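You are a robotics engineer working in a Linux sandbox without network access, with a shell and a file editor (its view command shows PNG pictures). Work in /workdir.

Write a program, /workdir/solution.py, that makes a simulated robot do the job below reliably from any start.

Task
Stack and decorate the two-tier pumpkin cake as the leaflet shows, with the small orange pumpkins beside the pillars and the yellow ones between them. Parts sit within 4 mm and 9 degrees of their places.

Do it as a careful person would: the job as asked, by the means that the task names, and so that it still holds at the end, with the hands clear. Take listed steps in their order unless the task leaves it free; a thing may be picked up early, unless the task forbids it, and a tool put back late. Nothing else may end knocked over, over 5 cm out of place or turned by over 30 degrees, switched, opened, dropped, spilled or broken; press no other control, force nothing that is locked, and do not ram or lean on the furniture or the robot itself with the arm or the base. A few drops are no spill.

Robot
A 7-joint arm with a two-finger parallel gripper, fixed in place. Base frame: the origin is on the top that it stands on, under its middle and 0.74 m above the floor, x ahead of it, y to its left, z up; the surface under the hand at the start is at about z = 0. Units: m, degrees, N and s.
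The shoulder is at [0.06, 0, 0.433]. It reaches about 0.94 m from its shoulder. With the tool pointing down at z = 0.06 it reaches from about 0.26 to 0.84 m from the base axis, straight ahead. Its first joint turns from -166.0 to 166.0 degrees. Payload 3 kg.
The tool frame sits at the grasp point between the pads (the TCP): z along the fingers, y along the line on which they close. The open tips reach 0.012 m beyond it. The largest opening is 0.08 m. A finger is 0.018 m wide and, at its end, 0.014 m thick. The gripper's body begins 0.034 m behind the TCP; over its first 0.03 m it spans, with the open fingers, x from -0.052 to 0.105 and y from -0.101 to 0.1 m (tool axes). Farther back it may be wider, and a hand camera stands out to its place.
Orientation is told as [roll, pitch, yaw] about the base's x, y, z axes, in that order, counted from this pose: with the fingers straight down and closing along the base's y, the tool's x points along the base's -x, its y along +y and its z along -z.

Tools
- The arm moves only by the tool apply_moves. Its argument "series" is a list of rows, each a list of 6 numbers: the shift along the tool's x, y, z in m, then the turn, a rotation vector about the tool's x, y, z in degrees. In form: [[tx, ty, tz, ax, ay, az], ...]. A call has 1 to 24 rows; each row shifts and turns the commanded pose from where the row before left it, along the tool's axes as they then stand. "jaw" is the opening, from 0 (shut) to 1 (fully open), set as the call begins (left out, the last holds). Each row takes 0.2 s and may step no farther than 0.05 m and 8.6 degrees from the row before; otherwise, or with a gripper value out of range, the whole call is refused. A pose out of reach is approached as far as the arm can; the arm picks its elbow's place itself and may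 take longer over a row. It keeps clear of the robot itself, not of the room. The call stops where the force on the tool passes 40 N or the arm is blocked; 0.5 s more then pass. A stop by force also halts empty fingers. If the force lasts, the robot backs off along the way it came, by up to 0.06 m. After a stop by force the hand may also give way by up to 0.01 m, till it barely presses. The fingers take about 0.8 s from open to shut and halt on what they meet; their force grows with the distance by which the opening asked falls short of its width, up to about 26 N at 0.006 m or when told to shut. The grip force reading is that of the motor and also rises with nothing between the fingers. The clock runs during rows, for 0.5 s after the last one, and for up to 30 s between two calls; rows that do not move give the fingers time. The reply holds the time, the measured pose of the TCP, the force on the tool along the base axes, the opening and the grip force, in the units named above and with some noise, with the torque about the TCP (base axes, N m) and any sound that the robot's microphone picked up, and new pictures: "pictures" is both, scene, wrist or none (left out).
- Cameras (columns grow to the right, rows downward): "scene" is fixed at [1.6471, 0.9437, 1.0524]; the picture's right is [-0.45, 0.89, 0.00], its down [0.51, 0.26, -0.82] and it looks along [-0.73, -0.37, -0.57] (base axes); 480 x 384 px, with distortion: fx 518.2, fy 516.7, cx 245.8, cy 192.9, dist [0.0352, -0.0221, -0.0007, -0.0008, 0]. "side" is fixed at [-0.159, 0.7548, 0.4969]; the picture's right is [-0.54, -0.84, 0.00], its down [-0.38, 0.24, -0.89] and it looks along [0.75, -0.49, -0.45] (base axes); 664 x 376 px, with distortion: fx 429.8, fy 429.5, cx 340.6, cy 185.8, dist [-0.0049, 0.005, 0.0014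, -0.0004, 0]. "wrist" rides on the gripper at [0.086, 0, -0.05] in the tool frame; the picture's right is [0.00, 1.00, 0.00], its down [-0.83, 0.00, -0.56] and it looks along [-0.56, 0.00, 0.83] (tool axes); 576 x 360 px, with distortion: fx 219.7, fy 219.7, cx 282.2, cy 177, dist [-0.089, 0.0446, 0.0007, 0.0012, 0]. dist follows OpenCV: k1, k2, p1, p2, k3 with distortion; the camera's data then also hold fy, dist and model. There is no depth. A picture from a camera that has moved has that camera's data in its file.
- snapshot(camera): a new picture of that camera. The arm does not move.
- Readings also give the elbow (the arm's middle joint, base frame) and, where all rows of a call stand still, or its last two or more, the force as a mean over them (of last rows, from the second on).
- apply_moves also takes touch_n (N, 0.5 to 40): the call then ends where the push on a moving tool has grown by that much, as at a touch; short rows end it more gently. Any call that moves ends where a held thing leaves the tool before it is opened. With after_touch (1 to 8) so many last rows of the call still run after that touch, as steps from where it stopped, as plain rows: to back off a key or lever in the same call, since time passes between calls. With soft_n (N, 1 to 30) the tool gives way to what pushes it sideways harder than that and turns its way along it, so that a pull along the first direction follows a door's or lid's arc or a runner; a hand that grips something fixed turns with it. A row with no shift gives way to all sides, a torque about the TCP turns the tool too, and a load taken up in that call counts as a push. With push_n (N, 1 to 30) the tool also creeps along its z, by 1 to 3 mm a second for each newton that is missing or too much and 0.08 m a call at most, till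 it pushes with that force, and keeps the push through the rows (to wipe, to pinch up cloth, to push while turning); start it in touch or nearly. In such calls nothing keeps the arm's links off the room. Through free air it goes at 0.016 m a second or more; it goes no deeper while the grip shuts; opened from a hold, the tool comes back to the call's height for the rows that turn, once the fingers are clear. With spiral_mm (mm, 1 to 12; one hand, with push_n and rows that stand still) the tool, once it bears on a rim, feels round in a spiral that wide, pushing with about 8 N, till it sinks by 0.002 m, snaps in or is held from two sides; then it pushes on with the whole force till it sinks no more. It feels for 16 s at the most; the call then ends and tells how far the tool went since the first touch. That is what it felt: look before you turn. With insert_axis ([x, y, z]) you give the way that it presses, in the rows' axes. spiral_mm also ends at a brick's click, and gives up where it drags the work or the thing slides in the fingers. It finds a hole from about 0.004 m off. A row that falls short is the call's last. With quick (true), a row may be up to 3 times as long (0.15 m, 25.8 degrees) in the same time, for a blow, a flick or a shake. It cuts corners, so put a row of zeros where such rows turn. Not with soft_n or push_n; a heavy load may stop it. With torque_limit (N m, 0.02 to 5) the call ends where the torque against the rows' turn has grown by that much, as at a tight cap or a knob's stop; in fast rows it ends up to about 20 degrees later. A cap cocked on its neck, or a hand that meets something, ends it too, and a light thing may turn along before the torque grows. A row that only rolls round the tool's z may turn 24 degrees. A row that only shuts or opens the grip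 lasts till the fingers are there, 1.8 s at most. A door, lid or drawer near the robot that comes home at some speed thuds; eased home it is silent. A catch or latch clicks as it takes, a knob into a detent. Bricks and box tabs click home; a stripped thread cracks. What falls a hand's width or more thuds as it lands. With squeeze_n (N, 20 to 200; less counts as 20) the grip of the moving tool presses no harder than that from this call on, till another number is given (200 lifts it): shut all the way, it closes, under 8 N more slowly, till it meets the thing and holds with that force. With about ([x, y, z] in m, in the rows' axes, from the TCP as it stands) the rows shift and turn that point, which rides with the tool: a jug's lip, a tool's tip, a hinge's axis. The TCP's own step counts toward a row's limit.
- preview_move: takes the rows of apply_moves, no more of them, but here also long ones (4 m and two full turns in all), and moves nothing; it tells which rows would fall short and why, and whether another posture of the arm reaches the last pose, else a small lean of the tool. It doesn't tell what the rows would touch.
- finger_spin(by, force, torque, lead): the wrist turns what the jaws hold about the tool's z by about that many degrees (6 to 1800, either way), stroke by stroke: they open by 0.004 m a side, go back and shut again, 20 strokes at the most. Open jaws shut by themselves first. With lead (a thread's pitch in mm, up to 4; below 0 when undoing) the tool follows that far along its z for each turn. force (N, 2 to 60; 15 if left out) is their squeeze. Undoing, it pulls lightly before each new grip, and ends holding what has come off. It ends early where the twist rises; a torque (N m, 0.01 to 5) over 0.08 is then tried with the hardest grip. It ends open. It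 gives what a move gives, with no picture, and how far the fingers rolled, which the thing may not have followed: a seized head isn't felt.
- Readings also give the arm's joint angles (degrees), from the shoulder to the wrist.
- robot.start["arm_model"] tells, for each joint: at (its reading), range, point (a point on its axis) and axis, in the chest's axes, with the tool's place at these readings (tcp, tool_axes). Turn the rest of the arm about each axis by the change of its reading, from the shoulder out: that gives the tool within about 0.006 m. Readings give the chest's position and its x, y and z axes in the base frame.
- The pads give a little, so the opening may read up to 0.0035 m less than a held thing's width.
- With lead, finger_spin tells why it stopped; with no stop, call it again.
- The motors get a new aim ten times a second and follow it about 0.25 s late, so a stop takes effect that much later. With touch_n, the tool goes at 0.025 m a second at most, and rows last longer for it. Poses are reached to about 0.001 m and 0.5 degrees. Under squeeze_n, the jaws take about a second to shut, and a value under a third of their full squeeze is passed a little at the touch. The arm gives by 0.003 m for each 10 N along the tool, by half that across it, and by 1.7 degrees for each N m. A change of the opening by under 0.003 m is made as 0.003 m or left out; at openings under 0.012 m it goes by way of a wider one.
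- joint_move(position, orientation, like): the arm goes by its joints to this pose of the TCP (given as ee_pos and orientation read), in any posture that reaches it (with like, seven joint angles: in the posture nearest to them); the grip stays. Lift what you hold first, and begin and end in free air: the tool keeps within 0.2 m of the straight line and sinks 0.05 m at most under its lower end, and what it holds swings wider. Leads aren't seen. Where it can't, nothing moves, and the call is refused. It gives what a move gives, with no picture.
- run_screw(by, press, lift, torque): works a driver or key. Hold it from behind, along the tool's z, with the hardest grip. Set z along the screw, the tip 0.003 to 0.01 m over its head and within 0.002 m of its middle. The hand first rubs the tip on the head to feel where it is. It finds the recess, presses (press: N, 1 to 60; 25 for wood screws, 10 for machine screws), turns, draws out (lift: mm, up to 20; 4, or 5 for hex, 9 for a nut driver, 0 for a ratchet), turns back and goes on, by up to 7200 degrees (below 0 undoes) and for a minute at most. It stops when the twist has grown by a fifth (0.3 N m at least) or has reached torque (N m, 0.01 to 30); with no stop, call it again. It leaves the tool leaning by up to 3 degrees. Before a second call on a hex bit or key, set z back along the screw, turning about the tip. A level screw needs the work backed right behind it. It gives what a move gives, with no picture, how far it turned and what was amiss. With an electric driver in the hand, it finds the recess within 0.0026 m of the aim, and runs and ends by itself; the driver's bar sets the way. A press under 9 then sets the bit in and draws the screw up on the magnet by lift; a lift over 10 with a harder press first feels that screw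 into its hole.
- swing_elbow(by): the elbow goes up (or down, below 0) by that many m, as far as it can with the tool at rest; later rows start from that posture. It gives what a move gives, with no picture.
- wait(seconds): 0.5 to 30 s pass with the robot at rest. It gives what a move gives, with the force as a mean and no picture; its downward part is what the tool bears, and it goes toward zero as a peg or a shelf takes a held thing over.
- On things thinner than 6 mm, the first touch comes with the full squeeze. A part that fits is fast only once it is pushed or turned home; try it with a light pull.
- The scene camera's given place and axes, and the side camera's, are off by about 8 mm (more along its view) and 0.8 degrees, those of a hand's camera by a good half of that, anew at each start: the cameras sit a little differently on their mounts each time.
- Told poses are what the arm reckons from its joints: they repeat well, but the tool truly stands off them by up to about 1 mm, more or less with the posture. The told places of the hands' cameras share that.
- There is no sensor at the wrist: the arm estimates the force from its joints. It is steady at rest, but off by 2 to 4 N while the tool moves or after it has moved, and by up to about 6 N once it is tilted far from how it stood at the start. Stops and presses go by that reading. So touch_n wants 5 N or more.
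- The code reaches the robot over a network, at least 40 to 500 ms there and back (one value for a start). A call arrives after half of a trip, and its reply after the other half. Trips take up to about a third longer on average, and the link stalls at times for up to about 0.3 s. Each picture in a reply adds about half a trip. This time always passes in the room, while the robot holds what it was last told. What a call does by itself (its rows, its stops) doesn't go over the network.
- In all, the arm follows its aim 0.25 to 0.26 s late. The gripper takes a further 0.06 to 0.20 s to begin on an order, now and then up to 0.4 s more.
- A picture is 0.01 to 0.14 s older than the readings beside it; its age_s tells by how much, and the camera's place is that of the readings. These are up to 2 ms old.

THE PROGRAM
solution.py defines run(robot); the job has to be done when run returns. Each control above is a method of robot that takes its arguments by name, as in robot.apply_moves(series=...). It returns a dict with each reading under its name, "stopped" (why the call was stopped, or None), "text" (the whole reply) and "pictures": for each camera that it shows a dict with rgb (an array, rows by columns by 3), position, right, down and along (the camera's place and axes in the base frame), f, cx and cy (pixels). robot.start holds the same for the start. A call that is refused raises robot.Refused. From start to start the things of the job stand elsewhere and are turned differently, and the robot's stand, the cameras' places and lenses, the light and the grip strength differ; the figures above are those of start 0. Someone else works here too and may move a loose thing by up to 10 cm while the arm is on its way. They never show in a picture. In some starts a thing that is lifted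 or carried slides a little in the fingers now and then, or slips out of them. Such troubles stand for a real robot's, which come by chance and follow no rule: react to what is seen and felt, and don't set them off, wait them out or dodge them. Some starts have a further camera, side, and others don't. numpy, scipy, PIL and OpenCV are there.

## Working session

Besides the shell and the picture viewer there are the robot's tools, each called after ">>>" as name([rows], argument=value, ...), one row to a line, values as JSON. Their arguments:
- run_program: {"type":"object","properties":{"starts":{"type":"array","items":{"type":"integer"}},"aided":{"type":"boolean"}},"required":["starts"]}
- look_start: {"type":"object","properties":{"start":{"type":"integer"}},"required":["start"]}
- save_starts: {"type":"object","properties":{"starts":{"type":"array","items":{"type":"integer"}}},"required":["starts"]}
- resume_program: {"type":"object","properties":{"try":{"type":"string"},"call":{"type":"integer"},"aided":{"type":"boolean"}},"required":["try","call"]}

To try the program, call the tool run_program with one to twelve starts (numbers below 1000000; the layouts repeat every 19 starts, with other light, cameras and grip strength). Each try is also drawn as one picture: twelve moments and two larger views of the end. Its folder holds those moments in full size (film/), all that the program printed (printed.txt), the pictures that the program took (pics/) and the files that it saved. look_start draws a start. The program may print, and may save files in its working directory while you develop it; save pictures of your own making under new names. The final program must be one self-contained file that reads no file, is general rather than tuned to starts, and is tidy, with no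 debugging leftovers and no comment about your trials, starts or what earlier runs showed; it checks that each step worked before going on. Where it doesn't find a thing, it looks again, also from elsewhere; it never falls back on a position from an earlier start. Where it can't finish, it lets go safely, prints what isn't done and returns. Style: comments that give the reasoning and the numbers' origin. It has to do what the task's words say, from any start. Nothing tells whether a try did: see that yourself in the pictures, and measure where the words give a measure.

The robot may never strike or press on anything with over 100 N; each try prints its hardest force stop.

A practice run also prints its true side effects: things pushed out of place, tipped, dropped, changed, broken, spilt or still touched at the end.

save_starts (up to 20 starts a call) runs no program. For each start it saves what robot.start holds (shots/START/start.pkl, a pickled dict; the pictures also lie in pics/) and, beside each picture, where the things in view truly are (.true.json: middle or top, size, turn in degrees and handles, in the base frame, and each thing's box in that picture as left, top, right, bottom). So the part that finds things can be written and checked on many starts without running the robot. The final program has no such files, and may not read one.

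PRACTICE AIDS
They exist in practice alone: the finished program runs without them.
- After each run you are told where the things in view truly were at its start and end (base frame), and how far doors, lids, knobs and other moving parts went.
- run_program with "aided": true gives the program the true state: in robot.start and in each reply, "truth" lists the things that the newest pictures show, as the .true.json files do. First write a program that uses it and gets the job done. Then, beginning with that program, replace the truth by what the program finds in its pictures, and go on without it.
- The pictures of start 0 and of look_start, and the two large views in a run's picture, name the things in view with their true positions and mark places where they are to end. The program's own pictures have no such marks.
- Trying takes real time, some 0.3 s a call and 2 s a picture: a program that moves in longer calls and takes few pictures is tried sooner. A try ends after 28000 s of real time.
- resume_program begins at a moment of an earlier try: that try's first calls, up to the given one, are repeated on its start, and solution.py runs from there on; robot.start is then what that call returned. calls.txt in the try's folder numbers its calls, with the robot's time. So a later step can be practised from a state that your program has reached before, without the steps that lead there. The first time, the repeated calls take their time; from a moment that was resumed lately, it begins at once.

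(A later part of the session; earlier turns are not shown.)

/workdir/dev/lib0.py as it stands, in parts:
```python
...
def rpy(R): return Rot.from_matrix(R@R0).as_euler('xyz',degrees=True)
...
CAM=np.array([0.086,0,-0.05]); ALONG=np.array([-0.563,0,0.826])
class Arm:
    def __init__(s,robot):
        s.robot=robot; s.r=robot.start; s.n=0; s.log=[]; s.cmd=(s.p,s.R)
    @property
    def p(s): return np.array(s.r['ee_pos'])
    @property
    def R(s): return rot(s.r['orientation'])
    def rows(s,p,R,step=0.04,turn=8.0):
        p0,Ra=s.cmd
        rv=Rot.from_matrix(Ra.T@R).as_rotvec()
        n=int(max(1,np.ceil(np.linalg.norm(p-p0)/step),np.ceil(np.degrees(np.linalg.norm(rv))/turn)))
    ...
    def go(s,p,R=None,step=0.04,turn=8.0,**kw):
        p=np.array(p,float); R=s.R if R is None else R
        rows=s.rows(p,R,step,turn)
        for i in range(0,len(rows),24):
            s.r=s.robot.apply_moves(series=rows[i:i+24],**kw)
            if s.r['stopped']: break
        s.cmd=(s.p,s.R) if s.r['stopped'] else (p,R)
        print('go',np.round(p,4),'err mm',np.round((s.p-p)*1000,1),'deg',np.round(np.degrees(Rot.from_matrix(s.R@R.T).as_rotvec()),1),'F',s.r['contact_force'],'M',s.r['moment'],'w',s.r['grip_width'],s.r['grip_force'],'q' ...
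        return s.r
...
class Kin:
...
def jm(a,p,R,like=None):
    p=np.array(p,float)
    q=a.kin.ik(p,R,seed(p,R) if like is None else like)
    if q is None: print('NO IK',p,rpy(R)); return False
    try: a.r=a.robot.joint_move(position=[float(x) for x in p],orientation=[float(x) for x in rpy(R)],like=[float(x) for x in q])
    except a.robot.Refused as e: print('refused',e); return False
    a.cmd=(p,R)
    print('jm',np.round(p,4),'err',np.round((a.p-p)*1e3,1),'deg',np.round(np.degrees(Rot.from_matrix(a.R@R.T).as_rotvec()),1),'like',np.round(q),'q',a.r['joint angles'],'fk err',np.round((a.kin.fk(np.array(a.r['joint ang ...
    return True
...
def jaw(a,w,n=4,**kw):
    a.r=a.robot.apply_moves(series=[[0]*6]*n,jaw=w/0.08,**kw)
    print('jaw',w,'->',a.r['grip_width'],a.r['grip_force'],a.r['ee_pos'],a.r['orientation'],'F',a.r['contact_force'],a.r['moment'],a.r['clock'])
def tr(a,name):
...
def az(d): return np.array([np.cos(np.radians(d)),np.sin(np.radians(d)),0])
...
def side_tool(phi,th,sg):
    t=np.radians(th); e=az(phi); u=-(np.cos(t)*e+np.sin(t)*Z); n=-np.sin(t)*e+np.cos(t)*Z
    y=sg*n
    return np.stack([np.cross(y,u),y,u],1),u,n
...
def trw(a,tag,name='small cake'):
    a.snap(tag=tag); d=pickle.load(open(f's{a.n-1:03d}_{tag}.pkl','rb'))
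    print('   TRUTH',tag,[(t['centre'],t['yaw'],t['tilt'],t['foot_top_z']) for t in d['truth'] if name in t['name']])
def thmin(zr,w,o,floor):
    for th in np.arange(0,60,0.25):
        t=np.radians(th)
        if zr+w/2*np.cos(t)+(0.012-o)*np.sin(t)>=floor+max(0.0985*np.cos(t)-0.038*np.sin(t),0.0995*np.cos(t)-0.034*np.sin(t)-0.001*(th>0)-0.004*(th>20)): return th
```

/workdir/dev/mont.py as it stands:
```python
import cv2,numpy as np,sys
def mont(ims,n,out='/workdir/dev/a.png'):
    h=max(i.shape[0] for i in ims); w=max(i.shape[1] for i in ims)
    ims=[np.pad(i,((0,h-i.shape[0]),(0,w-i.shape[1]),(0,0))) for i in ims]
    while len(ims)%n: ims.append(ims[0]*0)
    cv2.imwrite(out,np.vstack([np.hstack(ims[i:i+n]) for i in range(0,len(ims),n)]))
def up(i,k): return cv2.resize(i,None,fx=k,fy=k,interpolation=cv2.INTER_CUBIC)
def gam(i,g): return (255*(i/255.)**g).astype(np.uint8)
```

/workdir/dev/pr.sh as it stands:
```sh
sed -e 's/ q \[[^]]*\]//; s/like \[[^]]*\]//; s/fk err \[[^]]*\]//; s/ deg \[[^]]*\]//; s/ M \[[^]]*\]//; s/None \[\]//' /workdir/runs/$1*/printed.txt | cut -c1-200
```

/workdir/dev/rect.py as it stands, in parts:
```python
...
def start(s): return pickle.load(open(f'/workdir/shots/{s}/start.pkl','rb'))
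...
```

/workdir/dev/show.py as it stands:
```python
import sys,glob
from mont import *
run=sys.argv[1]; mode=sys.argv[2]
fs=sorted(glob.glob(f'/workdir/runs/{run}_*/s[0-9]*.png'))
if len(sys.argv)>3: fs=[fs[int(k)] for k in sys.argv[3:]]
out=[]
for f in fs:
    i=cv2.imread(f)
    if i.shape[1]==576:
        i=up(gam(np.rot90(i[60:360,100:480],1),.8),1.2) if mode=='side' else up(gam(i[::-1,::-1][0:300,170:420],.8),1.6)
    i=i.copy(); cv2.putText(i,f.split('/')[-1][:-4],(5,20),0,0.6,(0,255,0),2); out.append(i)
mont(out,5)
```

```bash
cd /workdir; sh dev/pr.sh 013; cd dev; python3 show.py 013 side
```

```text
jaw 0.08 -> 0.0796 0.2 [0.4282, 0.2756, 0.2399] [-0.5, -25.2, 25.2] F [0.5, -0.4, 0.4] [0.14, 0.26, -0.02] 168.0
go [0.4282 0.2756 0.3399] err mm [-0.2  0.2 -0.1] F [0.9, 0.4, -0.6] w 0.0796 0.1 t 169.7 
16.0
[[ -3.  51.  15. 114. 163.  55. -96.]]
NO IK [0.68968198 0.17760909 0.27341194] [ 7.40000000e+01  1.27222187e-14 -6.50000000e+01]
go [0.6897 0.1776 0.0934] err mm [-157.    60.1  150.6] F [0.9, 0.1, 0.0] w 0.0796 0.1 t 173.4 
   TRUTH pre [([0.757, 0.209, 0.073], -177.0, 0, [0.04, 0.106])]
go [0.7071 0.1857 0.0879] err mm [-163.3   60.1  141. ] F [0.3, -0.7, 0.5] w 0.0796 0.0 t 175.9 
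   TRUTH in [([0.757, 0.209, 0.073], -177.0, 0, [0.04, 0.106])]
go [0.7055 0.185  0.0974] err mm [-163.    65.7  139.1] F [0.6, -0.8, -1.5] w 0.0796 0.1 t 178.7 
   TRUTH a4 [([0.757, 0.209, 0.073], -177.0, 0, [0.04, 0.106])]
go [0.7037 0.1841 0.1048] err mm [-162.6   70.   138.9] F [-0.3, -1.0, -2.0] w 0.0796 0.2 t 180.5 
jaw 0.08 -> 0.0796 0.0 [0.5411, 0.2542, 0.2437] [39.6, -28.1, -14.7] F [-0.2, -0.9, -1.9] [0.36, -0.16, -0.02] 181.4
   TRUTH a8_t9_w0.08 [([0.757, 0.209, 0.073], -177.0, 0, [0.04, 0.106])]
go [0.7031 0.1839 0.1009] err mm [-161.8   66.9  141.8] F [0.9, 0.1, -0.6] w 0.0796 0.0 t 182.9 
jaw 0.072 -> 0.0716 0.0 [0.5412, 0.2508, 0.2427] [39.6, -28.1, -14.7] F [0.9, 0.2, -0.5] [0.27, -0.01, 0.06] 184.1
   TRUTH a8_t9_w0.072 [([0.757, 0.209, 0.073], -177.0, 0, [0.04, 0.106])]
go [0.7026 0.1836 0.0969] err mm [-161.    63.5  144.5] F [0.6, 0.7, -0.6] w 0.0716 0.0 t 185.7 
jaw 0.064 -> 0.0637 0.1 [0.5416, 0.2471, 0.2414] [39.6, -28.1, -14.2] F [0.1, 0.5, -1.1] [0.2, 0.08, -0.05] 186.9
   TRUTH a8_t9_w0.064 [([0.757, 0.209, 0.073], -177.0, 0, [0.04, 0.106])]
go [0.7029 0.1838 0.0927] err mm [-160.    61.1  143.3] F [0.6, 0.3, -0.6] w 0.0637 0.0 t 188.3 
jaw 0.056 -> 0.0558 0.1 [0.5428, 0.2451, 0.236] [37.7, -28.4, -14.9] F [0.9, -0.4, -0.4] [0.13, 0.18, -0.01] 189.4
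   TRUTH a8_t11.0_w0.056 [([0.757, 0.209, 0.073], -177.0, 0, [0.04, 0.106])]
go [0.7039 0.1842 0.0882] err mm [-159.7   58.   144.3] F [0.0, -1.6, 0.3] w 0.0558 0.1 t 191.2 
jaw 0.048 -> 0.0475 0.0 [0.5441, 0.2422, 0.2325] [32.9, -28.4, -14.7] F [0.1, -1.6, 0.2] [0.17, 0.03, 0.05] 192.3
   TRUTH a8_t15.75_w0.048 [([0.757, 0.209, 0.073], -177.0, 0, [0.04, 0.106])]
go [0.7041 0.1843 0.0838] err mm [-159.    55.2  145.8] F [0.3, -0.6, 0.6] w 0.0475 0.0 t 193.8 
jaw 0.04 -> 0.0396 0.1 [0.5452, 0.2394, 0.2296] [29.0, -28.5, -14.5] F [0.4, -0.6, 0.7] [0.05, -0.01, 0.1] 194.9
   TRUTH a8_t19.75_w0.04 [([0.757, 0.209, 0.073], -177.0, 0, [0.04, 0.106])]
go [0.7033 0.184  0.0807] err mm [-158.5   51.8  147.3] F [0.4, -0.9, -0.4] w 0.0396 0.1 t 196.4 
jaw 0.032 -> 0.0317 0.0 [0.5448, 0.2358, 0.228] [27.6, -28.4, -14.8] F [0.3, -0.8, -0.4] [0.04, -0.03, 0.06] 197.5
   TRUTH a8.5_t21.25_w0.032 [([0.757, 0.209, 0.073], -177.0, 0, [0.04, 0.106])]
go [0.7025 0.1836 0.0775] err mm [-157.5   50.4  148.8] F [0.1, -1.3, -2.0] w 0.0317 0.1 t 198.9 
jaw 0.024 -> 0.0238 0.1 [0.5448, 0.2336, 0.226] [24.9, -28.2, -14.6] F [0.0, -1.1, -1.5] [0.17, -0.05, 0.09] 200.0
   TRUTH a9_t23.75_w0.024 [([0.757, 0.209, 0.073], -177.0, 0, [0.04, 0.106])]
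go [0.7014 0.1831 0.0745] err mm [-156.9   47.   150. ] F [0.8, 0.2, -0.4] w 0.0238 0.0 t 201.4 
jaw 0.016 -> 0.0158 0.1 [0.5446, 0.2303, 0.2245] [22.6, -28.2, -14.4] F [0.1, -0.3, -0.2] [0.06, 0.07, -0.05] 202.5
   TRUTH a9.5_t26.0_w0.016 [([0.757, 0.209, 0.073], -177.0, 0, [0.04, 0.106])]
jaw 0 -> 0.0 20.5 [0.5446, 0.2303, 0.2245] [22.6, -28.2, -14.5] F [0.0, -0.3, -0.3] [0.06, 0.04, -0.06] 204.5
   TRUTH shut [([0.757, 0.209, 0.073], -177.0, 0, [0.04, 0.106])]
go [0.7015 0.1831 0.081 ] err mm [-157.6   52.7  149. ] F [0.2, -2.1, 0.6] w 0.0 19.8 t 206.2 
   TRUTH a16 [([0.757, 0.209, 0.073], -177.0, 0, [0.04, 0.106])]
go [0.7031 0.1838 0.0867] err mm [-159.    56.8  145.3] F [0.3, -1.3, -0.2] w 0.0 20.5 t 207.6 
   TRUTH a20 [([0.757, 0.209, 0.073], -177.0, 0, [0.04, 0.106])]
go [0.7031 0.1838 0.1267] err mm [-167.1   86.3  131.7] F [0.4, -1.1, -1.1] w 0.0 20.3 t 210.6 
   TRUTH lift [([0.757, 0.209, 0.073], -177.0, 0, [0.04, 0.106])]
go [0.7031 0.1838 0.1867] err mm [-177.3  130.3  111.2] F [2.0, -2.1, -1.9] w 0.0 20.5 t 213.6 
   TRUTH level [([0.757, 0.209, 0.073], -177.0, 0, [0.04, 0.106])]
   TRUTH later [([0.757, 0.209, 0.073], -177.0, 0, [0.04, 0.106])]
```

View /workdir/dev/a.png

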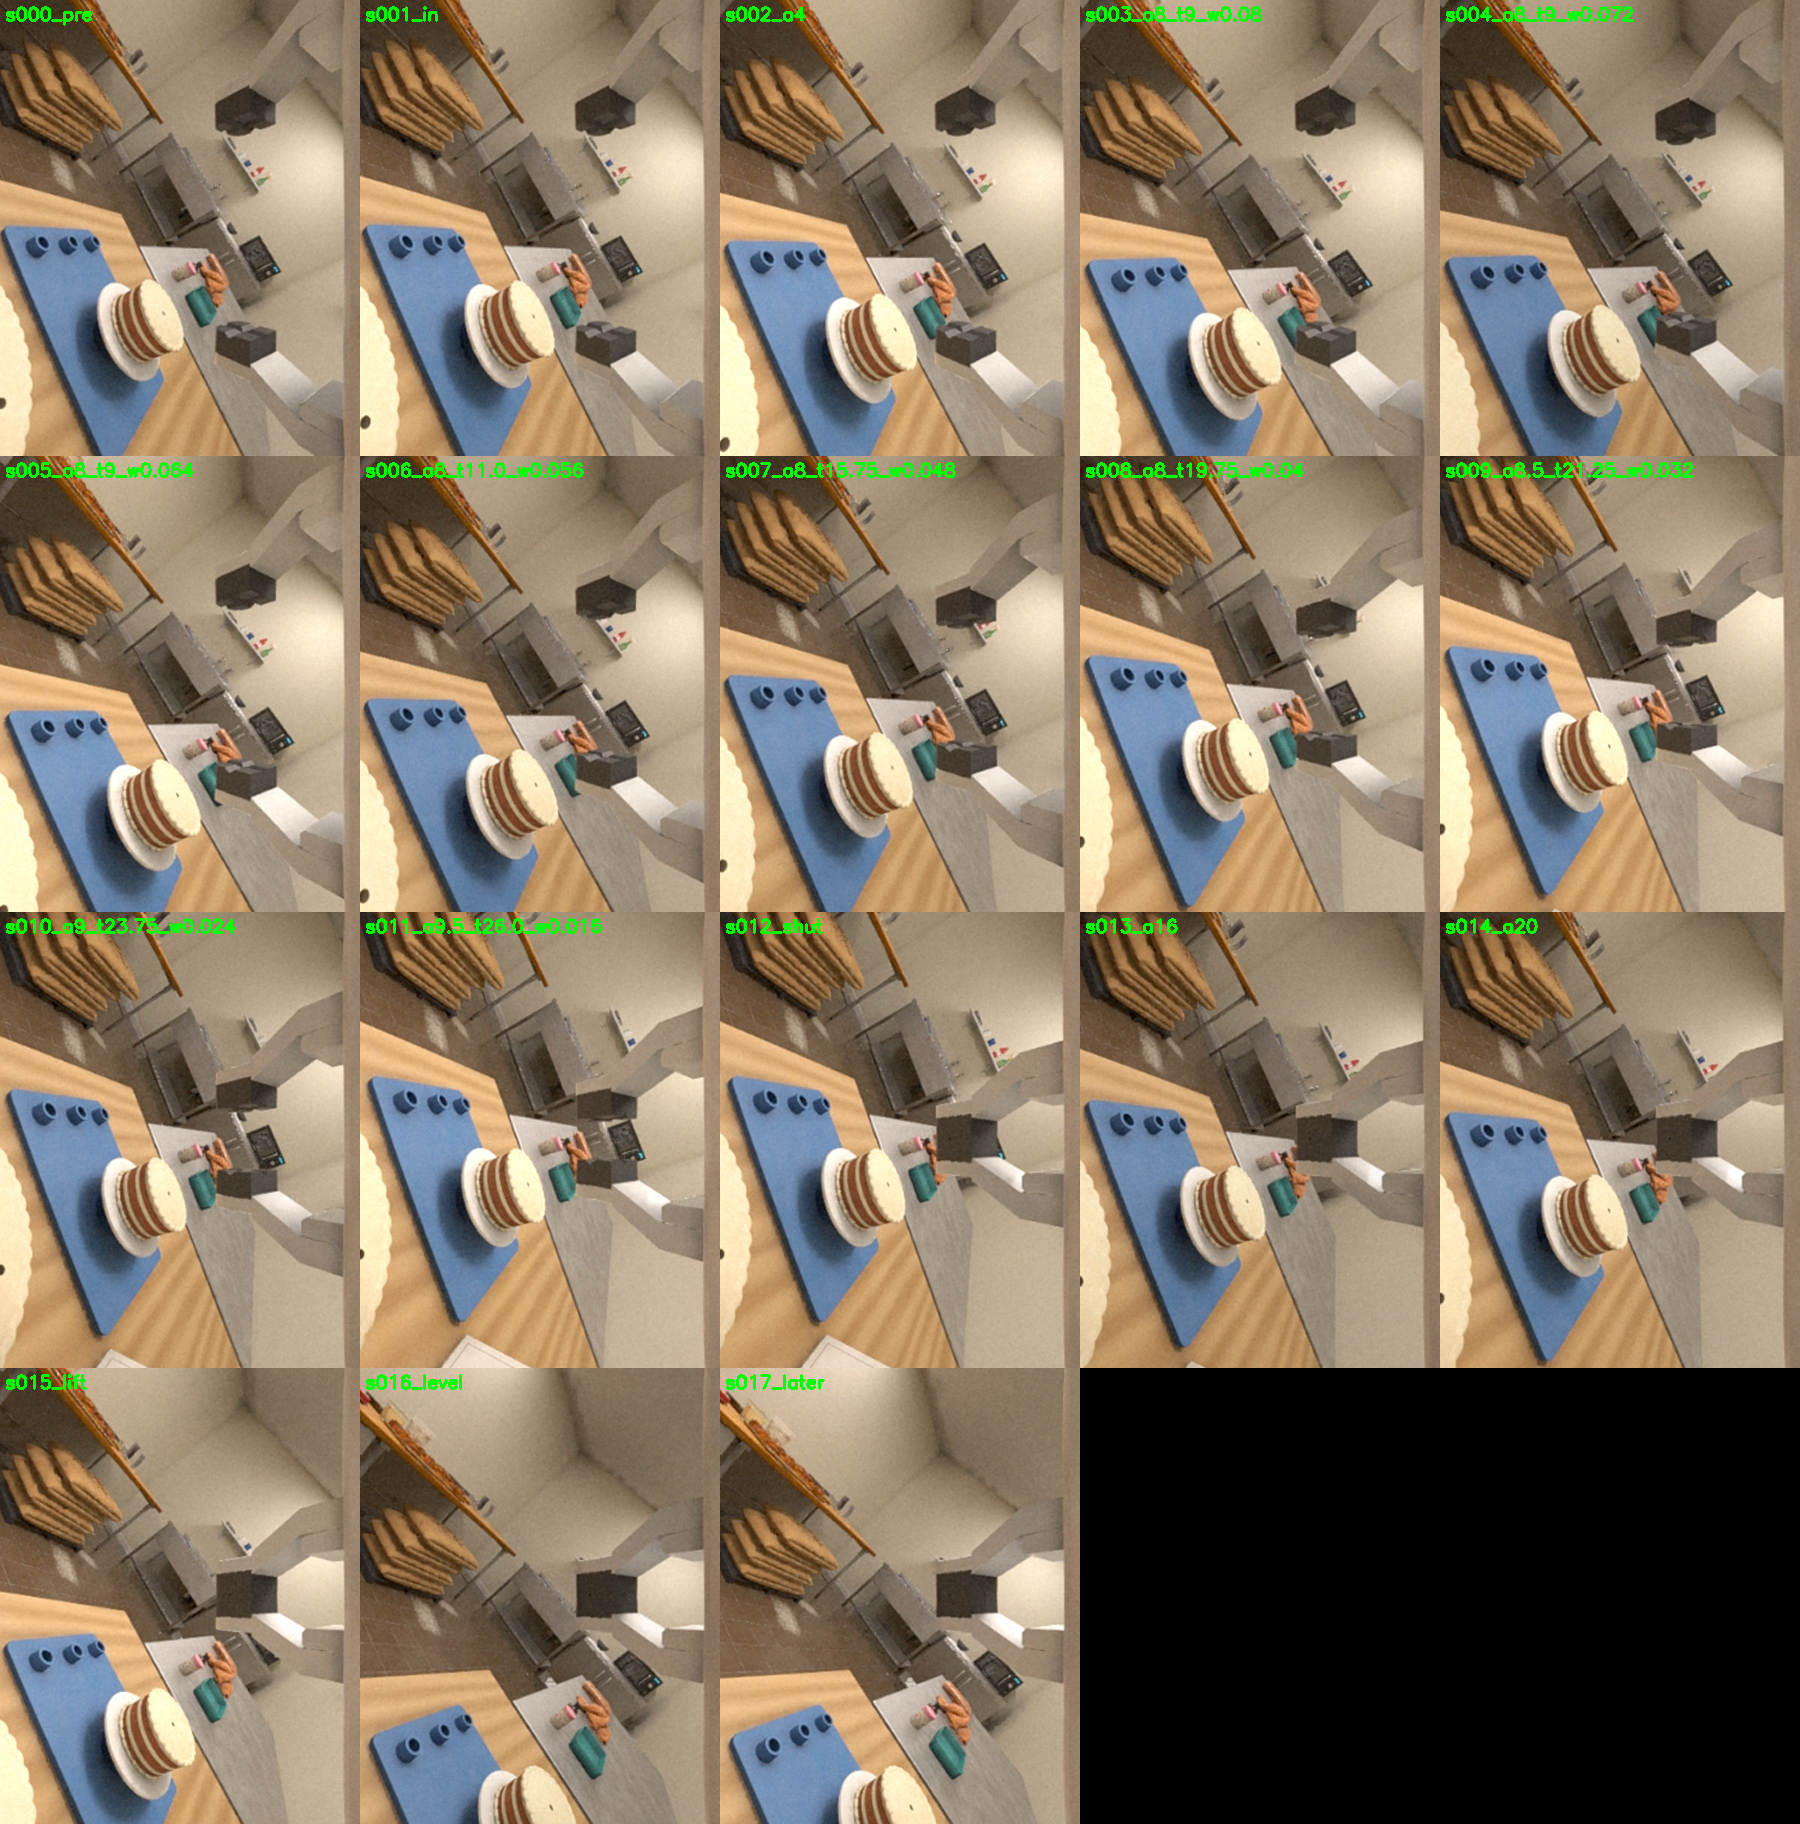

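```bash
cd /workdir; python3 - <<'E'
s=open('dev/lib0.py').read()
s=s.replace("""        print('go',np.round(p,4)""","""        if s.r['stopped'] or np.linalg.norm(s.p-p)>0.0016 or s.verbose: print('go',np.round(p,4)""").replace("class Arm:\n","class Arm:\n    verbose=False\n")
s=s.replace("    print('jaw',w,'->'","    if a.verbose or w==0: print('jaw',w,'->'")
s=s.replace("if q is None: print('NO IK',p,rpy(R)); return False","if q is None: raise RuntimeError(f'NO IK {p} {rpy(R)}')")
s=s.replace("""for t in d['truth'] if name in t['name']])
def thmin""","""for t in d['truth'] if name in t['name']],'w',a.r['grip_width'],a.r['grip_force'],'F',a.r['contact_force'],a.r['moment'])
def thmin""")
s=s.replace("max(0.0985*np.cos(t)-0.038*np.sin(t),0.0995*np.cos(t)-0.034*np.sin(t)-0.001*(th>0)-0.004*(th>20))","np.interp(th,[0,5,15,25,35,45,55],[0.1,0.0968,0.0867,0.0735,0.0588,0.0422,0.03])")
open('dev/lib0.py','w').write(s)
s=open('dev/show.py').read()
s=s.replace("up(gam(np.rot90(i[60:360,100:480],1),.8),1.2)","up(gam(np.rot90(i[100:350,130:440],1),.8),1.2)")
open('dev/show.py','w').write(s)
E
cat dev/lib0.py > solution.py; cat >> solution.py <<'E'
def run(robot):
    a=Arm(robot); st=pickle.load(open('/workdir/shots/0/start.pkl','rb')); a.kin=Kin(st)
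    T=np.array([0.757,0.209,0]); phi=145; sg=1; e=az(phi); o=0.014; floor=0.0135
    zr=lambda al:0.052+0.098*np.sin(np.radians(al))
    def pose(al,th,w,back=0,drop=0):
        R,u,n=side_tool(phi,th,sg); al=np.radians(al)
        rim=T+(-0.03+0.098*np.cos(al))*e+(0.052+0.098*np.sin(al)-drop)*Z
        return rim+w/2*n-(0.012-o+back)*u,R
    jaw(a,0.08); a.go(a.p+0.1*Z)
    th=thmin(0.051,0.08,o,floor); print(th)
    p,R=pose(0,th,0.08,0.02,0.001)
    jm(a,p+0.15*Z,R,like=np.array([31,50,0,88,-86,56,-129.]))
    a.go(p,R,step=0.02)
    a.go(*pose(0,th,0.08,0,0.001),step=0.005); trw(a,'in')
    for al in (2,4,6,8,10):
        th=max(thmin(zr(al),0.08,o,floor),al+1); a.go(*pose(al,th,0.08),step=0.002,turn=1.5); trw(a,f'a{al}_t{th}')
    for al,w in ((11,0.074),(11,0.068),(11,0.062),(11,0.056),(11,0.05),(11,0.044),(11,0.038),(11,0.032),(11,0.026),(11,0.02),(11,0.014)):
        th=max(thmin(zr(al),w,o,floor),al+1)
        a.go(*pose(al,th,w),step=0.003,turn=1.5); jaw(a,w,1); trw(a,f'a{al}_t{th}_w{w}')
    jaw(a,0); trw(a,'shut')
    for al,th,w in ((16,27,0.006),(22,22,0.004)):
        a.go(*pose(al,th,w),step=0.003,turn=1.5); trw(a,f'a{al}')
    p,R=a.cmd
    a.go(p+0.04*Z,side_tool(phi,10,sg)[0],step=0.005,turn=2); trw(a,'lift')
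    a.go(p+0.1*Z,side_tool(phi,0,sg)[0],step=0.006,turn=2); a.r=robot.wait(seconds=1); trw(a,'level')
    a.r=robot.wait(seconds=20); trw(a,'later')
E
```

```text
(no output)
```

>>> resume_program(try="006_start0", call=149, aided=true)

```text
start 0: the program ran to its end; ended at 248 s after 62 calls; force stops 0; side effects: none; picture: runs/014_start0/film.png
truly, at the start (base frame, m): cake pillar middle [0.684, 0.355, 0.07], turned -177.0 degrees; cake pillar middle [0.749, 0.358, 0.07], turned -177.0 degrees; cake pillar middle [0.814, 0.362, 0.07], turned -177.0 degrees; small sugar pumpkin middle [0.262, 0.37, 0.036], turned -178.0 degrees; small sugar pumpkin middle [0.198, 0.368, 0.036], turned -178.0 degrees; small sugar pumpkin middle [0.2, 0.303, 0.036], turned -178.0 degrees; small sugar pumpkin middle [0.265, 0.305, 0.036], turned -178.0 degrees; small sugar pumpkin middle [0.133, 0.365, 0.036], turned -178.0 degrees; small sugar pumpkin middle [0.135, 0.3, 0.036], turned -178.0 degrees; small cake tier middle [0.757, 0.209, 0.073], turned -177.0 degrees; large sugar pumpkin middle [0.244, 0.21, 0.041], turned -178.0 degrees; cinnamon stick middle [0.159, 0.206, 0.032], turned -178.0 degrees; cake leaflet middle [0.465, -0.025, 0.133], turned 180.0 degrees; large cake tier middle [0.465, 0.255, 0.039], turned -180.0 degrees
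truly, at the end (base frame, m): cake pillar middle [0.504, 0.278, 0.07], turned -177.0 degrees; cake pillar middle [0.464, 0.21, 0.07], turned -177.0 degrees; cake pillar middle [0.426, 0.277, 0.07], turned -175.0 degrees; small sugar pumpkin middle [0.262, 0.37, 0.036], turned -178.0 degrees; small sugar pumpkin middle [0.198, 0.368, 0.036], turned -178.0 degrees; small sugar pumpkin middle [0.2, 0.303, 0.036], turned -178.0 degrees; small sugar pumpkin middle [0.265, 0.305, 0.036], turned -178.0 degrees; small sugar pumpkin middle [0.133, 0.365, 0.036], turned -178.0 degrees; small sugar pumpkin middle [0.135, 0.3, 0.036], turned -178.0 degrees; small cake tier middle [0.771, 0.194, 0.075], turned 172.0 degrees; large sugar pumpkin middle [0.244, 0.21, 0.041], turned -178.0 degrees; cinnamon stick middle [0.159, 0.206, 0.032], turned -178.0 degrees; tier board middle [0.755, 0.243, 0.026], turned -177.0 degrees; large cake tier middle [0.465, 0.255, 0.039], turned 180.0 degrees; cake leaflet middle [0.465, -0.025, 0.133], turned 180.0 degrees
 TRUTH a8_t10.75 [([0.763, 0.204, 0.076], -177.0, 8, [0.031, 0.121])] w 0.0799 0.7 F [1.6, -4.9, -2.8] [0.13, -0.14, 0.24]
   TRUTH a10_t11 [([0.765, 0.204, 0.077], -177.0, 10, [0.028, 0.126])] w 0.0799 0.4 F [1.4, -4.6, -3.1] [0.07, -0.11, 0.08]
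   TRUTH a11_t12_w0.074 [([0.765, 0.203, 0.077], -176.0, 11, [0.027, 0.127])] w 0.0738 0.4 F [0.9, -4.8, -2.1] [0.22, -0.08, 0.14]
   TRUTH a11_t12_w0.068 [([0.766, 0.203, 0.077], -176.0, 11, [0.027, 0.127])] w 0.068 0.1 F [1.0, -4.5, -2.0] [0.26, 0.0, 0.2]
   TRUTH a11_t15.25_w0.062 [([0.766, 0.202, 0.077], -177.0, 10, [0.027, 0.127])] w 0.0619 0.1 F [0.0, -4.9, -2.2] [0.08, -0.05, 0.23]
   TRUTH a11_t17.75_w0.056 [([0.767, 0.201, 0.076], -177.0, 10, [0.027, 0.126])] w 0.0562 0.8 F [0.5, -4.8, -2.6] [0.12, -0.03, 0.16]
   TRUTH a11_t20.25_w0.05 [([0.768, 0.201, 0.076], -177.0, 10, [0.027, 0.125])] w 0.0504 0.7 F [0.5, -3.1, -0.6] [0.09, 0.05, 0.11]
   TRUTH a11_t22.75_w0.044 [([0.769, 0.2, 0.076], -177.0, 9, [0.028, 0.124])] w 0.0446 0.1 F [1.2, -3.1, -1.1] [0.08, 0.08, -0.06]
   TRUTH a11_t25.0_w0.038 [([0.769, 0.2, 0.076], -177.0, 9, [0.028, 0.123])] w 0.0385 0.5 F [0.2, -3.6, -0.5] [0.06, 0.22, 0.09]
   TRUTH a11_t27.25_w0.032 [([0.769, 0.2, 0.075], -177.0, 8, [0.029, 0.122])] w 0.0328 0.6 F [1.6, -4.0, 0.1] [0.24, 0.3, 0.0]
   TRUTH a11_t29.25_w0.026 [([0.769, 0.199, 0.075], -176.0, 8, [0.029, 0.121])] w 0.0266 0.4 F [0.8, -3.7, -1.1] [0.15, 0.09, 0.01]
   TRUTH a11_t31.0_w0.02 [([0.77, 0.199, 0.075], -177.0, 8, [0.029, 0.121])] w 0.0205 0.6 F [0.6, -3.3, -2.1] [0.08, 0.03, 0.07]
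   TRUTH a11_t33.0_w0.014 [([0.77, 0.199, 0.075], -177.0, 8, [0.029, 0.121])] w 0.0144 0.0 F [-0.3, -3.5, -0.1] [0.23, 0.12, 0.21]
jaw 0 -> 0.0 18.3 [0.7072, 0.2442, 0.0766] [57.1, 0.0, -125.0] F [-0.9, -0.3, 2.0] [0.12, 0.06, -0.01] 215.6
   TRUTH shut [([0.771, 0.194, 0.074], 172.0, 12, [0.022, 0.126])] w 0.0 18.3 F [-0.9, -0.3, 2.0] [0.12, 0.06, -0.01]
   TRUTH a16 [([0.771, 0.194, 0.075], 172.0, 12, [0.024, 0.127])] w 0.0 17.8 F [1.2, -4.0, -1.6] [-0.07, 0.01, 0.0]
   TRUTH a22 [([0.771, 0.194, 0.075], 172.0, 12, [0.024, 0.127])] w 0.0 17.7 F [0.0, -4.4, -1.7] [0.04, -0.08, 0.08]
   TRUTH lift [([0.771, 0.194, 0.075], 172.0, 12, [0.024, 0.127])] w 0.0 17.6 F [0.6, -4.9, -2.2] [0.06, -0.09, 0.14]
   TRUTH level [([0.771, 0.194, 0.075], 172.0, 12, [0.024, 0.127])] w 0.0 17.5 F [1.4, -5.1, -4.0] [-0.19, -0.32, 0.02]
   TRUTH later [([0.771, 0.194, 0.075], 172.0, 12, [0.024, 0.127])] w 0.0 18.1 F [1.4, -5.0, -4.0] [-0.2, -0.3, 0.01]
```

```bash
cd /workdir; sh dev/pr.sh 014 | head -9; cd dev; python3 show.py 014 side 0 1 3 5 7 9 11 13 16 17
```

```text
25.75
jm [0.7023 0.2473 0.2448] err [-0.2 -0.   0.2]   F [-0.2, -5.0, -1.0] t 174.4 None
   TRUTH in [([0.757, 0.208, 0.073], -177.0, 0, [0.04, 0.106])] w 0.0796 0.0 F [0.7, -3.8, -0.8] [0.05, 0.01, 0.23]
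   TRUTH a2_t21.25 [([0.759, 0.208, 0.074], -177.0, 2, [0.038, 0.109])] w 0.0799 0.5 F [0.8, -5.4, -3.0] [0.08, -0.11, 0.25]
   TRUTH a4_t18.0 [([0.76, 0.207, 0.075], -177.0, 4, [0.036, 0.114])] w 0.0799 0.3 F [0.9, -5.2, -3.7] [0.16, -0.25, 0.19]
   TRUTH a6_t15.0 [([0.761, 0.206, 0.075], -177.0, 5, [0.034, 0.117])] w 0.0799 0.6 F [2.4, -4.4, -2.1] [0.08, -0.02, 0.07]
   TRUTH a8_t10.75 [([0.763, 0.204, 0.076], -177.0, 8, [0.031, 0.121])] w 0.0799 0.7 F [1.6, -4.9, -2.8] [0.13, -0.14, 0.24]
   TRUTH a10_t11 [([0.765, 0.204, 0.077], -177.0, 10, [0.028, 0.126])] w 0.0799 0.4 F [1.4, -4.6, -3.1] [0.07, -0.11, 0.08]
   TRUTH a11_t12_w0.074 [([0.765, 0.203, 0.077], -176.0, 11, [0.027, 0.127])] w 0.0738 0.4 F [0.9, -4.8, -2.1] [0.22, -0.08, 0.14]
```

View /workdir/dev/a.png

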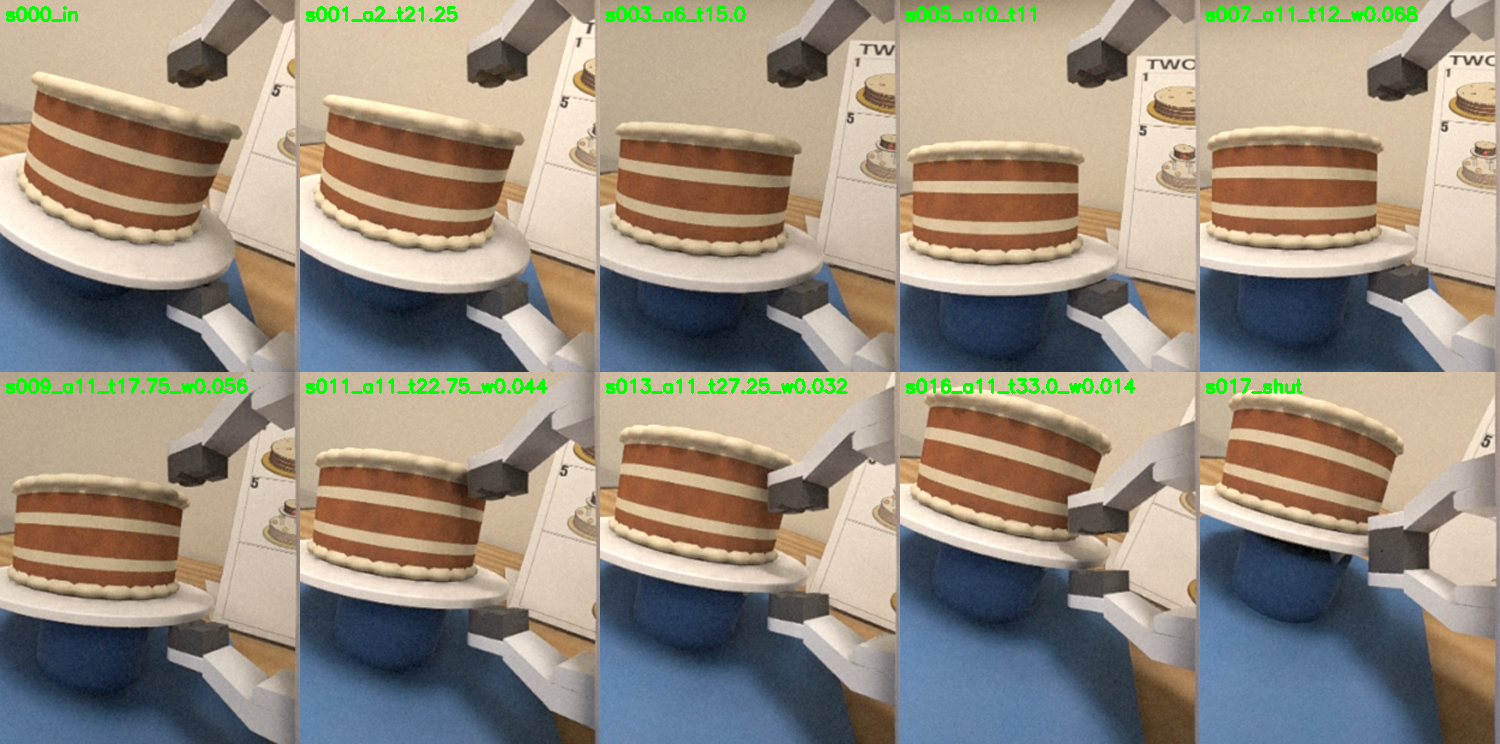

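```bash
cd /workdir; cat dev/lib0.py > solution.py; cat >> solution.py <<'E'
def run(robot):
    a=Arm(robot); st=pickle.load(open('/workdir/shots/0/start.pkl','rb')); a.kin=Kin(st)
    T=np.array([0.757,0.209,0]); phi=145; sg=1; e=az(phi); o=0.016; floor=0.0135
    zr=lambda al:0.052+0.098*np.sin(np.radians(al))
    def pose(al,th,w,back=0,drop=0):
        R,u,n=side_tool(phi,th,sg); al=np.radians(al)
        rim=T+(-0.03+0.098*np.cos(al))*e+(0.052+0.098*np.sin(al)-drop)*Z
        return rim+w/2*n-(0.012-o+back)*u,R
    jaw(a,0.08); a.go(a.p+0.1*Z)
    th=thmin(0.051,0.08,o,floor); print(th)
    p,R=pose(0,th,0.08,0.02,0.001)
    jm(a,p+0.15*Z,R,like=np.array([31,50,0,88,-86,56,-129.]))
    a.go(p,R,step=0.02)
    a.go(*pose(0,th,0.08,0,0.001),step=0.005); trw(a,'in')
    for al in (2,5,8,11):
        th=max(thmin(zr(al),0.08,o,floor),al+1); a.go(*pose(al,th,0.08),step=0.01,turn=8); trw(a,f'a{al}_t{th}')
        robot.wait(seconds=15); trw(a,'w')
E
```

```text
(no output)
```

>>> resume_program(try="006_start0", call=149, aided=true)

```text
start 0: the program ran to its end; ended at 248 s after 22 calls; force stops 0; side effects: cake upper is still touched; picture: runs/015_start0/film.png
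truly, at the start (base frame, m): cake pillar middle [0.684, 0.355, 0.07], turned -177.0 degrees; cake pillar middle [0.749, 0.358, 0.07], turned -177.0 degrees; cake pillar middle [0.814, 0.362, 0.07], turned -177.0 degrees; small sugar pumpkin middle [0.262, 0.37, 0.036], turned -178.0 degrees; small sugar pumpkin middle [0.198, 0.368, 0.036], turned -178.0 degrees; small sugar pumpkin middle [0.2, 0.303, 0.036], turned -178.0 degrees; small sugar pumpkin middle [0.265, 0.305, 0.036], turned -178.0 degrees; small sugar pumpkin middle [0.133, 0.365, 0.036], turned -178.0 degrees; small sugar pumpkin middle [0.135, 0.3, 0.036], turned -178.0 degrees; small cake tier middle [0.757, 0.209, 0.073], turned -177.0 degrees; large sugar pumpkin middle [0.244, 0.21, 0.041], turned -178.0 degrees; cinnamon stick middle [0.159, 0.206, 0.032], turned -178.0 degrees; cake leaflet middle [0.465, -0.025, 0.133], turned 180.0 degrees; large cake tier middle [0.465, 0.255, 0.039], turned -180.0 degrees
truly, at the end (base frame, m): cake pillar middle [0.504, 0.278, 0.07], turned -177.0 degrees; cake pillar middle [0.464, 0.21, 0.07], turned -177.0 degrees; cake pillar middle [0.426, 0.277, 0.07], turned -175.0 degrees; small sugar pumpkin middle [0.262, 0.37, 0.036], turned -178.0 degrees; small sugar pumpkin middle [0.198, 0.368, 0.036], turned -178.0 degrees; small sugar pumpkin middle [0.2, 0.303, 0.036], turned -178.0 degrees; small sugar pumpkin middle [0.265, 0.305, 0.036], turned -178.0 degrees; small sugar pumpkin middle [0.133, 0.365, 0.036], turned -178.0 degrees; small sugar pumpkin middle [0.135, 0.3, 0.036], turned -178.0 degrees; small cake tier middle [0.766, 0.202, 0.077], turned -177.0 degrees; large sugar pumpkin middle [0.244, 0.21, 0.041], turned -178.0 degrees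; cinnamon stick middle [0.159, 0.206, 0.032], turned -178.0 degrees; tier board middle [0.755, 0.243, 0.026], turned -177.0 degrees; large cake tier middle [0.465, 0.255, 0.039], turned 180.0 degrees; cake leaflet middle [0.465, -0.025, 0.133], turned 180.0 degrees
26.5
jm [0.7042 0.246  0.2439] err [ 0.2 -0.1  0.5] deg [-0.2 -0.1  0. ] like [  31.   36.   -1.  105.  -90.   54. -135.] q [31.6, 36.2, -1.0, 104.9, -90.1, 54.5, -134.5] fk err [ 0.1 -0.7  0. ] F [0.2, -4.4, 0.0] t 174.4 None
   TRUTH in [([0.757, 0.209, 0.073], -177.0, 0, [0.04, 0.106])] w 0.0796 0.0 F [1.3, -2.4, -0.7] [0.0, 0.24, 0.16]
   TRUTH a2_t22.0 [([0.76, 0.207, 0.074], -177.0, 2, [0.038, 0.109])] w 0.0799 0.5 F [0.7, -4.6, -2.9] [-0.02, -0.02, 0.24]
   TRUTH w [([0.759, 0.207, 0.074], -177.0, 2, [0.038, 0.109])] w 0.0799 0.5 F [0.7, -4.6, -2.9] [-0.02, -0.02, 0.24]
   TRUTH a5_t17.0 [([0.762, 0.206, 0.075], -177.0, 5, [0.034, 0.116])] w 0.0799 0.4 F [1.1, -4.7, -2.6] [-0.02, -0.09, 0.14]
   TRUTH w [([0.762, 0.205, 0.075], -177.0, 5, [0.034, 0.116])] w 0.0799 0.4 F [1.1, -4.7, -2.6] [-0.02, -0.09, 0.14]
   TRUTH a8_t11.25 [([0.764, 0.204, 0.076], -177.0, 8, [0.03, 0.122])] w 0.0799 0.5 F [0.7, -4.1, -4.0] [-0.1, -0.28, 0.07]
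   TRUTH w [([0.764, 0.203, 0.076], -177.0, 8, [0.03, 0.122])] w 0.0799 0.5 F [0.7, -4.1, -4.0] [-0.1, -0.28, 0.07]
   TRUTH a11_t12 [([0.766, 0.203, 0.077], -177.0, 11, [0.027, 0.128])] w 0.0799 0.4 F [-0.1, -4.0, -3.5] [-0.11, -0.22, 0.21]
   TRUTH w [([0.766, 0.202, 0.077], -177.0, 11, [0.027, 0.128])] w 0.0799 0.4 F [-0.1, -4.0, -3.5] [-0.11, -0.22, 0.21]
```

```bash
cd /workdir; cat dev/lib0.py > solution.py; cat >> solution.py <<'E'
def run(robot):
    a=Arm(robot); st=pickle.load(open('/workdir/shots/0/start.pkl','rb')); a.kin=Kin(st)
    T=np.array([0.757,0.209,0]); phi=138; sg=1; e=az(phi); floor=0.0135
    def pose(zr,s,th,w,o):
        R,u,n=side_tool(phi,th,sg)
        rim=T+(0.068+s)*e+zr*Z
        return rim+w/2*n-(0.012-o)*u,R
    jaw(a,0.08); a.go(a.p+0.1*Z)
    th=28.5
    p,R=pose(0.050,0.02,th,0.08,0.017)
    jm(a,p+0.15*Z,R,like=np.array([31,50,0,88,-86,56,-129.]))
    a.go(p,R,step=0.02)
    a.go(*pose(0.050,-0.006,th,0.08,0.017),step=0.005); trw(a,'in')
    a.go(*pose(0.055,-0.006,th,0.08,0.017),step=0.005); trw(a,'up')
    for s in (0,0.005,0.01,0.015):
        a.go(*pose(0.055,s,th,0.08,0.017),step=0.003); trw(a,f's{s}')
E
```

```text
(no output)
```

>>> resume_program(try="006_start0", call=149, aided=true)

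```text
start 0: the program ran to its end; ended at 186 s after 16 calls; force stops 0; side effects: none; picture: runs/016_start0/film.png
truly, at the start (base frame, m): cake pillar middle [0.684, 0.355, 0.07], turned -177.0 degrees; cake pillar middle [0.749, 0.358, 0.07], turned -177.0 degrees; cake pillar middle [0.814, 0.362, 0.07], turned -177.0 degrees; small sugar pumpkin middle [0.262, 0.37, 0.036], turned -178.0 degrees; small sugar pumpkin middle [0.198, 0.368, 0.036], turned -178.0 degrees; small sugar pumpkin middle [0.2, 0.303, 0.036], turned -178.0 degrees; small sugar pumpkin middle [0.265, 0.305, 0.036], turned -178.0 degrees; small sugar pumpkin middle [0.133, 0.365, 0.036], turned -178.0 degrees; small sugar pumpkin middle [0.135, 0.3, 0.036], turned -178.0 degrees; small cake tier middle [0.757, 0.209, 0.073], turned -177.0 degrees; large sugar pumpkin middle [0.244, 0.21, 0.041], turned -178.0 degrees; cinnamon stick middle [0.159, 0.206, 0.032], turned -178.0 degrees; cake leaflet middle [0.465, -0.025, 0.133], turned 180.0 degrees; large cake tier middle [0.465, 0.255, 0.039], turned -180.0 degrees
truly, at the end (base frame, m): cake pillar middle [0.504, 0.278, 0.07], turned -177.0 degrees; cake pillar middle [0.464, 0.21, 0.07], turned -177.0 degrees; cake pillar middle [0.426, 0.277, 0.07], turned -175.0 degrees; small sugar pumpkin middle [0.262, 0.37, 0.036], turned -178.0 degrees; small sugar pumpkin middle [0.198, 0.368, 0.036], turned -178.0 degrees; small sugar pumpkin middle [0.2, 0.303, 0.036], turned -178.0 degrees; small sugar pumpkin middle [0.265, 0.305, 0.036], turned -178.0 degrees; small sugar pumpkin middle [0.133, 0.365, 0.036], turned -178.0 degrees; small sugar pumpkin middle [0.135, 0.3, 0.036], turned -178.0 degrees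; small cake tier middle [0.757, 0.209, 0.073], turned -177.0 degrees; large sugar pumpkin middle [0.244, 0.21, 0.041], turned -178.0 degrees; cinnamon stick middle [0.159, 0.206, 0.032], turned -178.0 degrees; tier board middle [0.755, 0.243, 0.026], turned -177.0 degrees; large cake tier middle [0.465, 0.255, 0.039], turned 180.0 degrees; cake leaflet middle [0.465, -0.025, 0.133], turned 180.0 degrees
jm [0.7091 0.2522 0.2328] err [-0.1 -0.1  0.3] deg [ 0.1  0.1 -0.2] like [  31.   40.    1.   99.  -82.   59. -137.] q [31.4, 40.1, 0.6, 99.1, -81.4, 58.9, -137.3] fk err [ 0.2 -0.5  0.1] F [-0.2, -4.9, -0.4] t 174.4 None
   TRUTH in [([0.757, 0.209, 0.073], -177.0, 0, [0.04, 0.106])] w 0.0796 0.2 F [1.1, -1.8, -1.0] [-0.06, 0.27, 0.07]
   TRUTH up [([0.758, 0.208, 0.074], -177.0, 2, [0.038, 0.11])] w 0.0799 0.5 F [1.5, -4.0, -2.9] [-0.01, 0.1, 0.1]
   TRUTH s0 [([0.757, 0.209, 0.074], -177.0, 2, [0.038, 0.109])] w 0.0799 0.5 F [2.1, -5.1, -2.3] [0.25, -0.02, 0.18]
   TRUTH s0.005 [([0.757, 0.209, 0.073], -177.0, 0, [0.04, 0.106])] w 0.0799 0.3 F [2.5, -4.4, -1.9] [0.3, -0.01, 0.09]
   TRUTH s0.01 [([0.757, 0.209, 0.073], -177.0, 0, [0.04, 0.106])] w 0.0796 0.1 F [1.0, -3.8, -2.4] [0.18, -0.12, 0.12]
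   TRUTH s0.015 [([0.757, 0.209, 0.073], -177.0, 0, [0.04, 0.106])] w 0.0796 0.1 F [1.0, -3.8, -2.1] [0.22, 0.03, 0.1]
```

```bash
cd /workdir/dev; python3 show.py 016 side 0 1 2 3 5
```

```text
(no output)
```

View /workdir/dev/a.png

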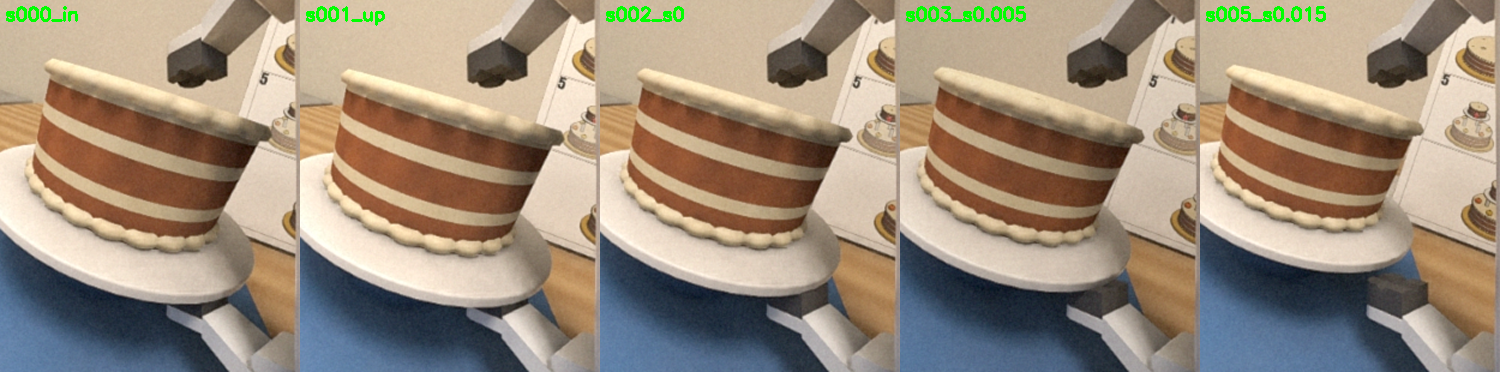

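```bash
cd /workdir; cat dev/lib0.py > solution.py; cat >> solution.py <<'E'
def run(robot):
    a=Arm(robot); st=pickle.load(open('/workdir/shots/0/start.pkl','rb')); a.kin=Kin(st)
    T=np.array([0.757,0.209,0]); phi=138; sg=1; e=az(phi); floor=0.0135
    def pose(al,th,w,d,o=0.017,drop=0):
        R,u,n=side_tool(phi,th,sg); al=np.radians(al); L=0.098-d
        rim=T+(-0.03+L*np.cos(al))*e+(0.052+L*np.sin(al)-drop)*Z
        return rim+w/2*n-(0.012-o)*u,R
    jaw(a,0.08); a.go(a.p+0.1*Z)
    th=28.5
    p,R=pose(0,th,0.08,-0.02,drop=0.002)
    jm(a,p+0.15*Z,R,like=np.array([31,50,0,88,-86,56,-129.]))
    a.go(p,R,step=0.02)
    a.go(*pose(0,th,0.08,0.005,drop=0.002),step=0.005); trw(a,'in')
    for al,th in ((2,25),(5,21),(8,17),(11,14),(13,14),(15,15),(17,17),(19,19),(21,21),(23,23),(25,25)):
        a.go(*pose(al,th,0.08,0.005),step=0.002,turn=1); trw(a,f'a{al}')
        t=np.radians(al); print('     expect',np.round(T+(-0.03+0.03*np.cos(t)-0.021*np.sin(t))*e,4))
E
```

```text
(no output)
```

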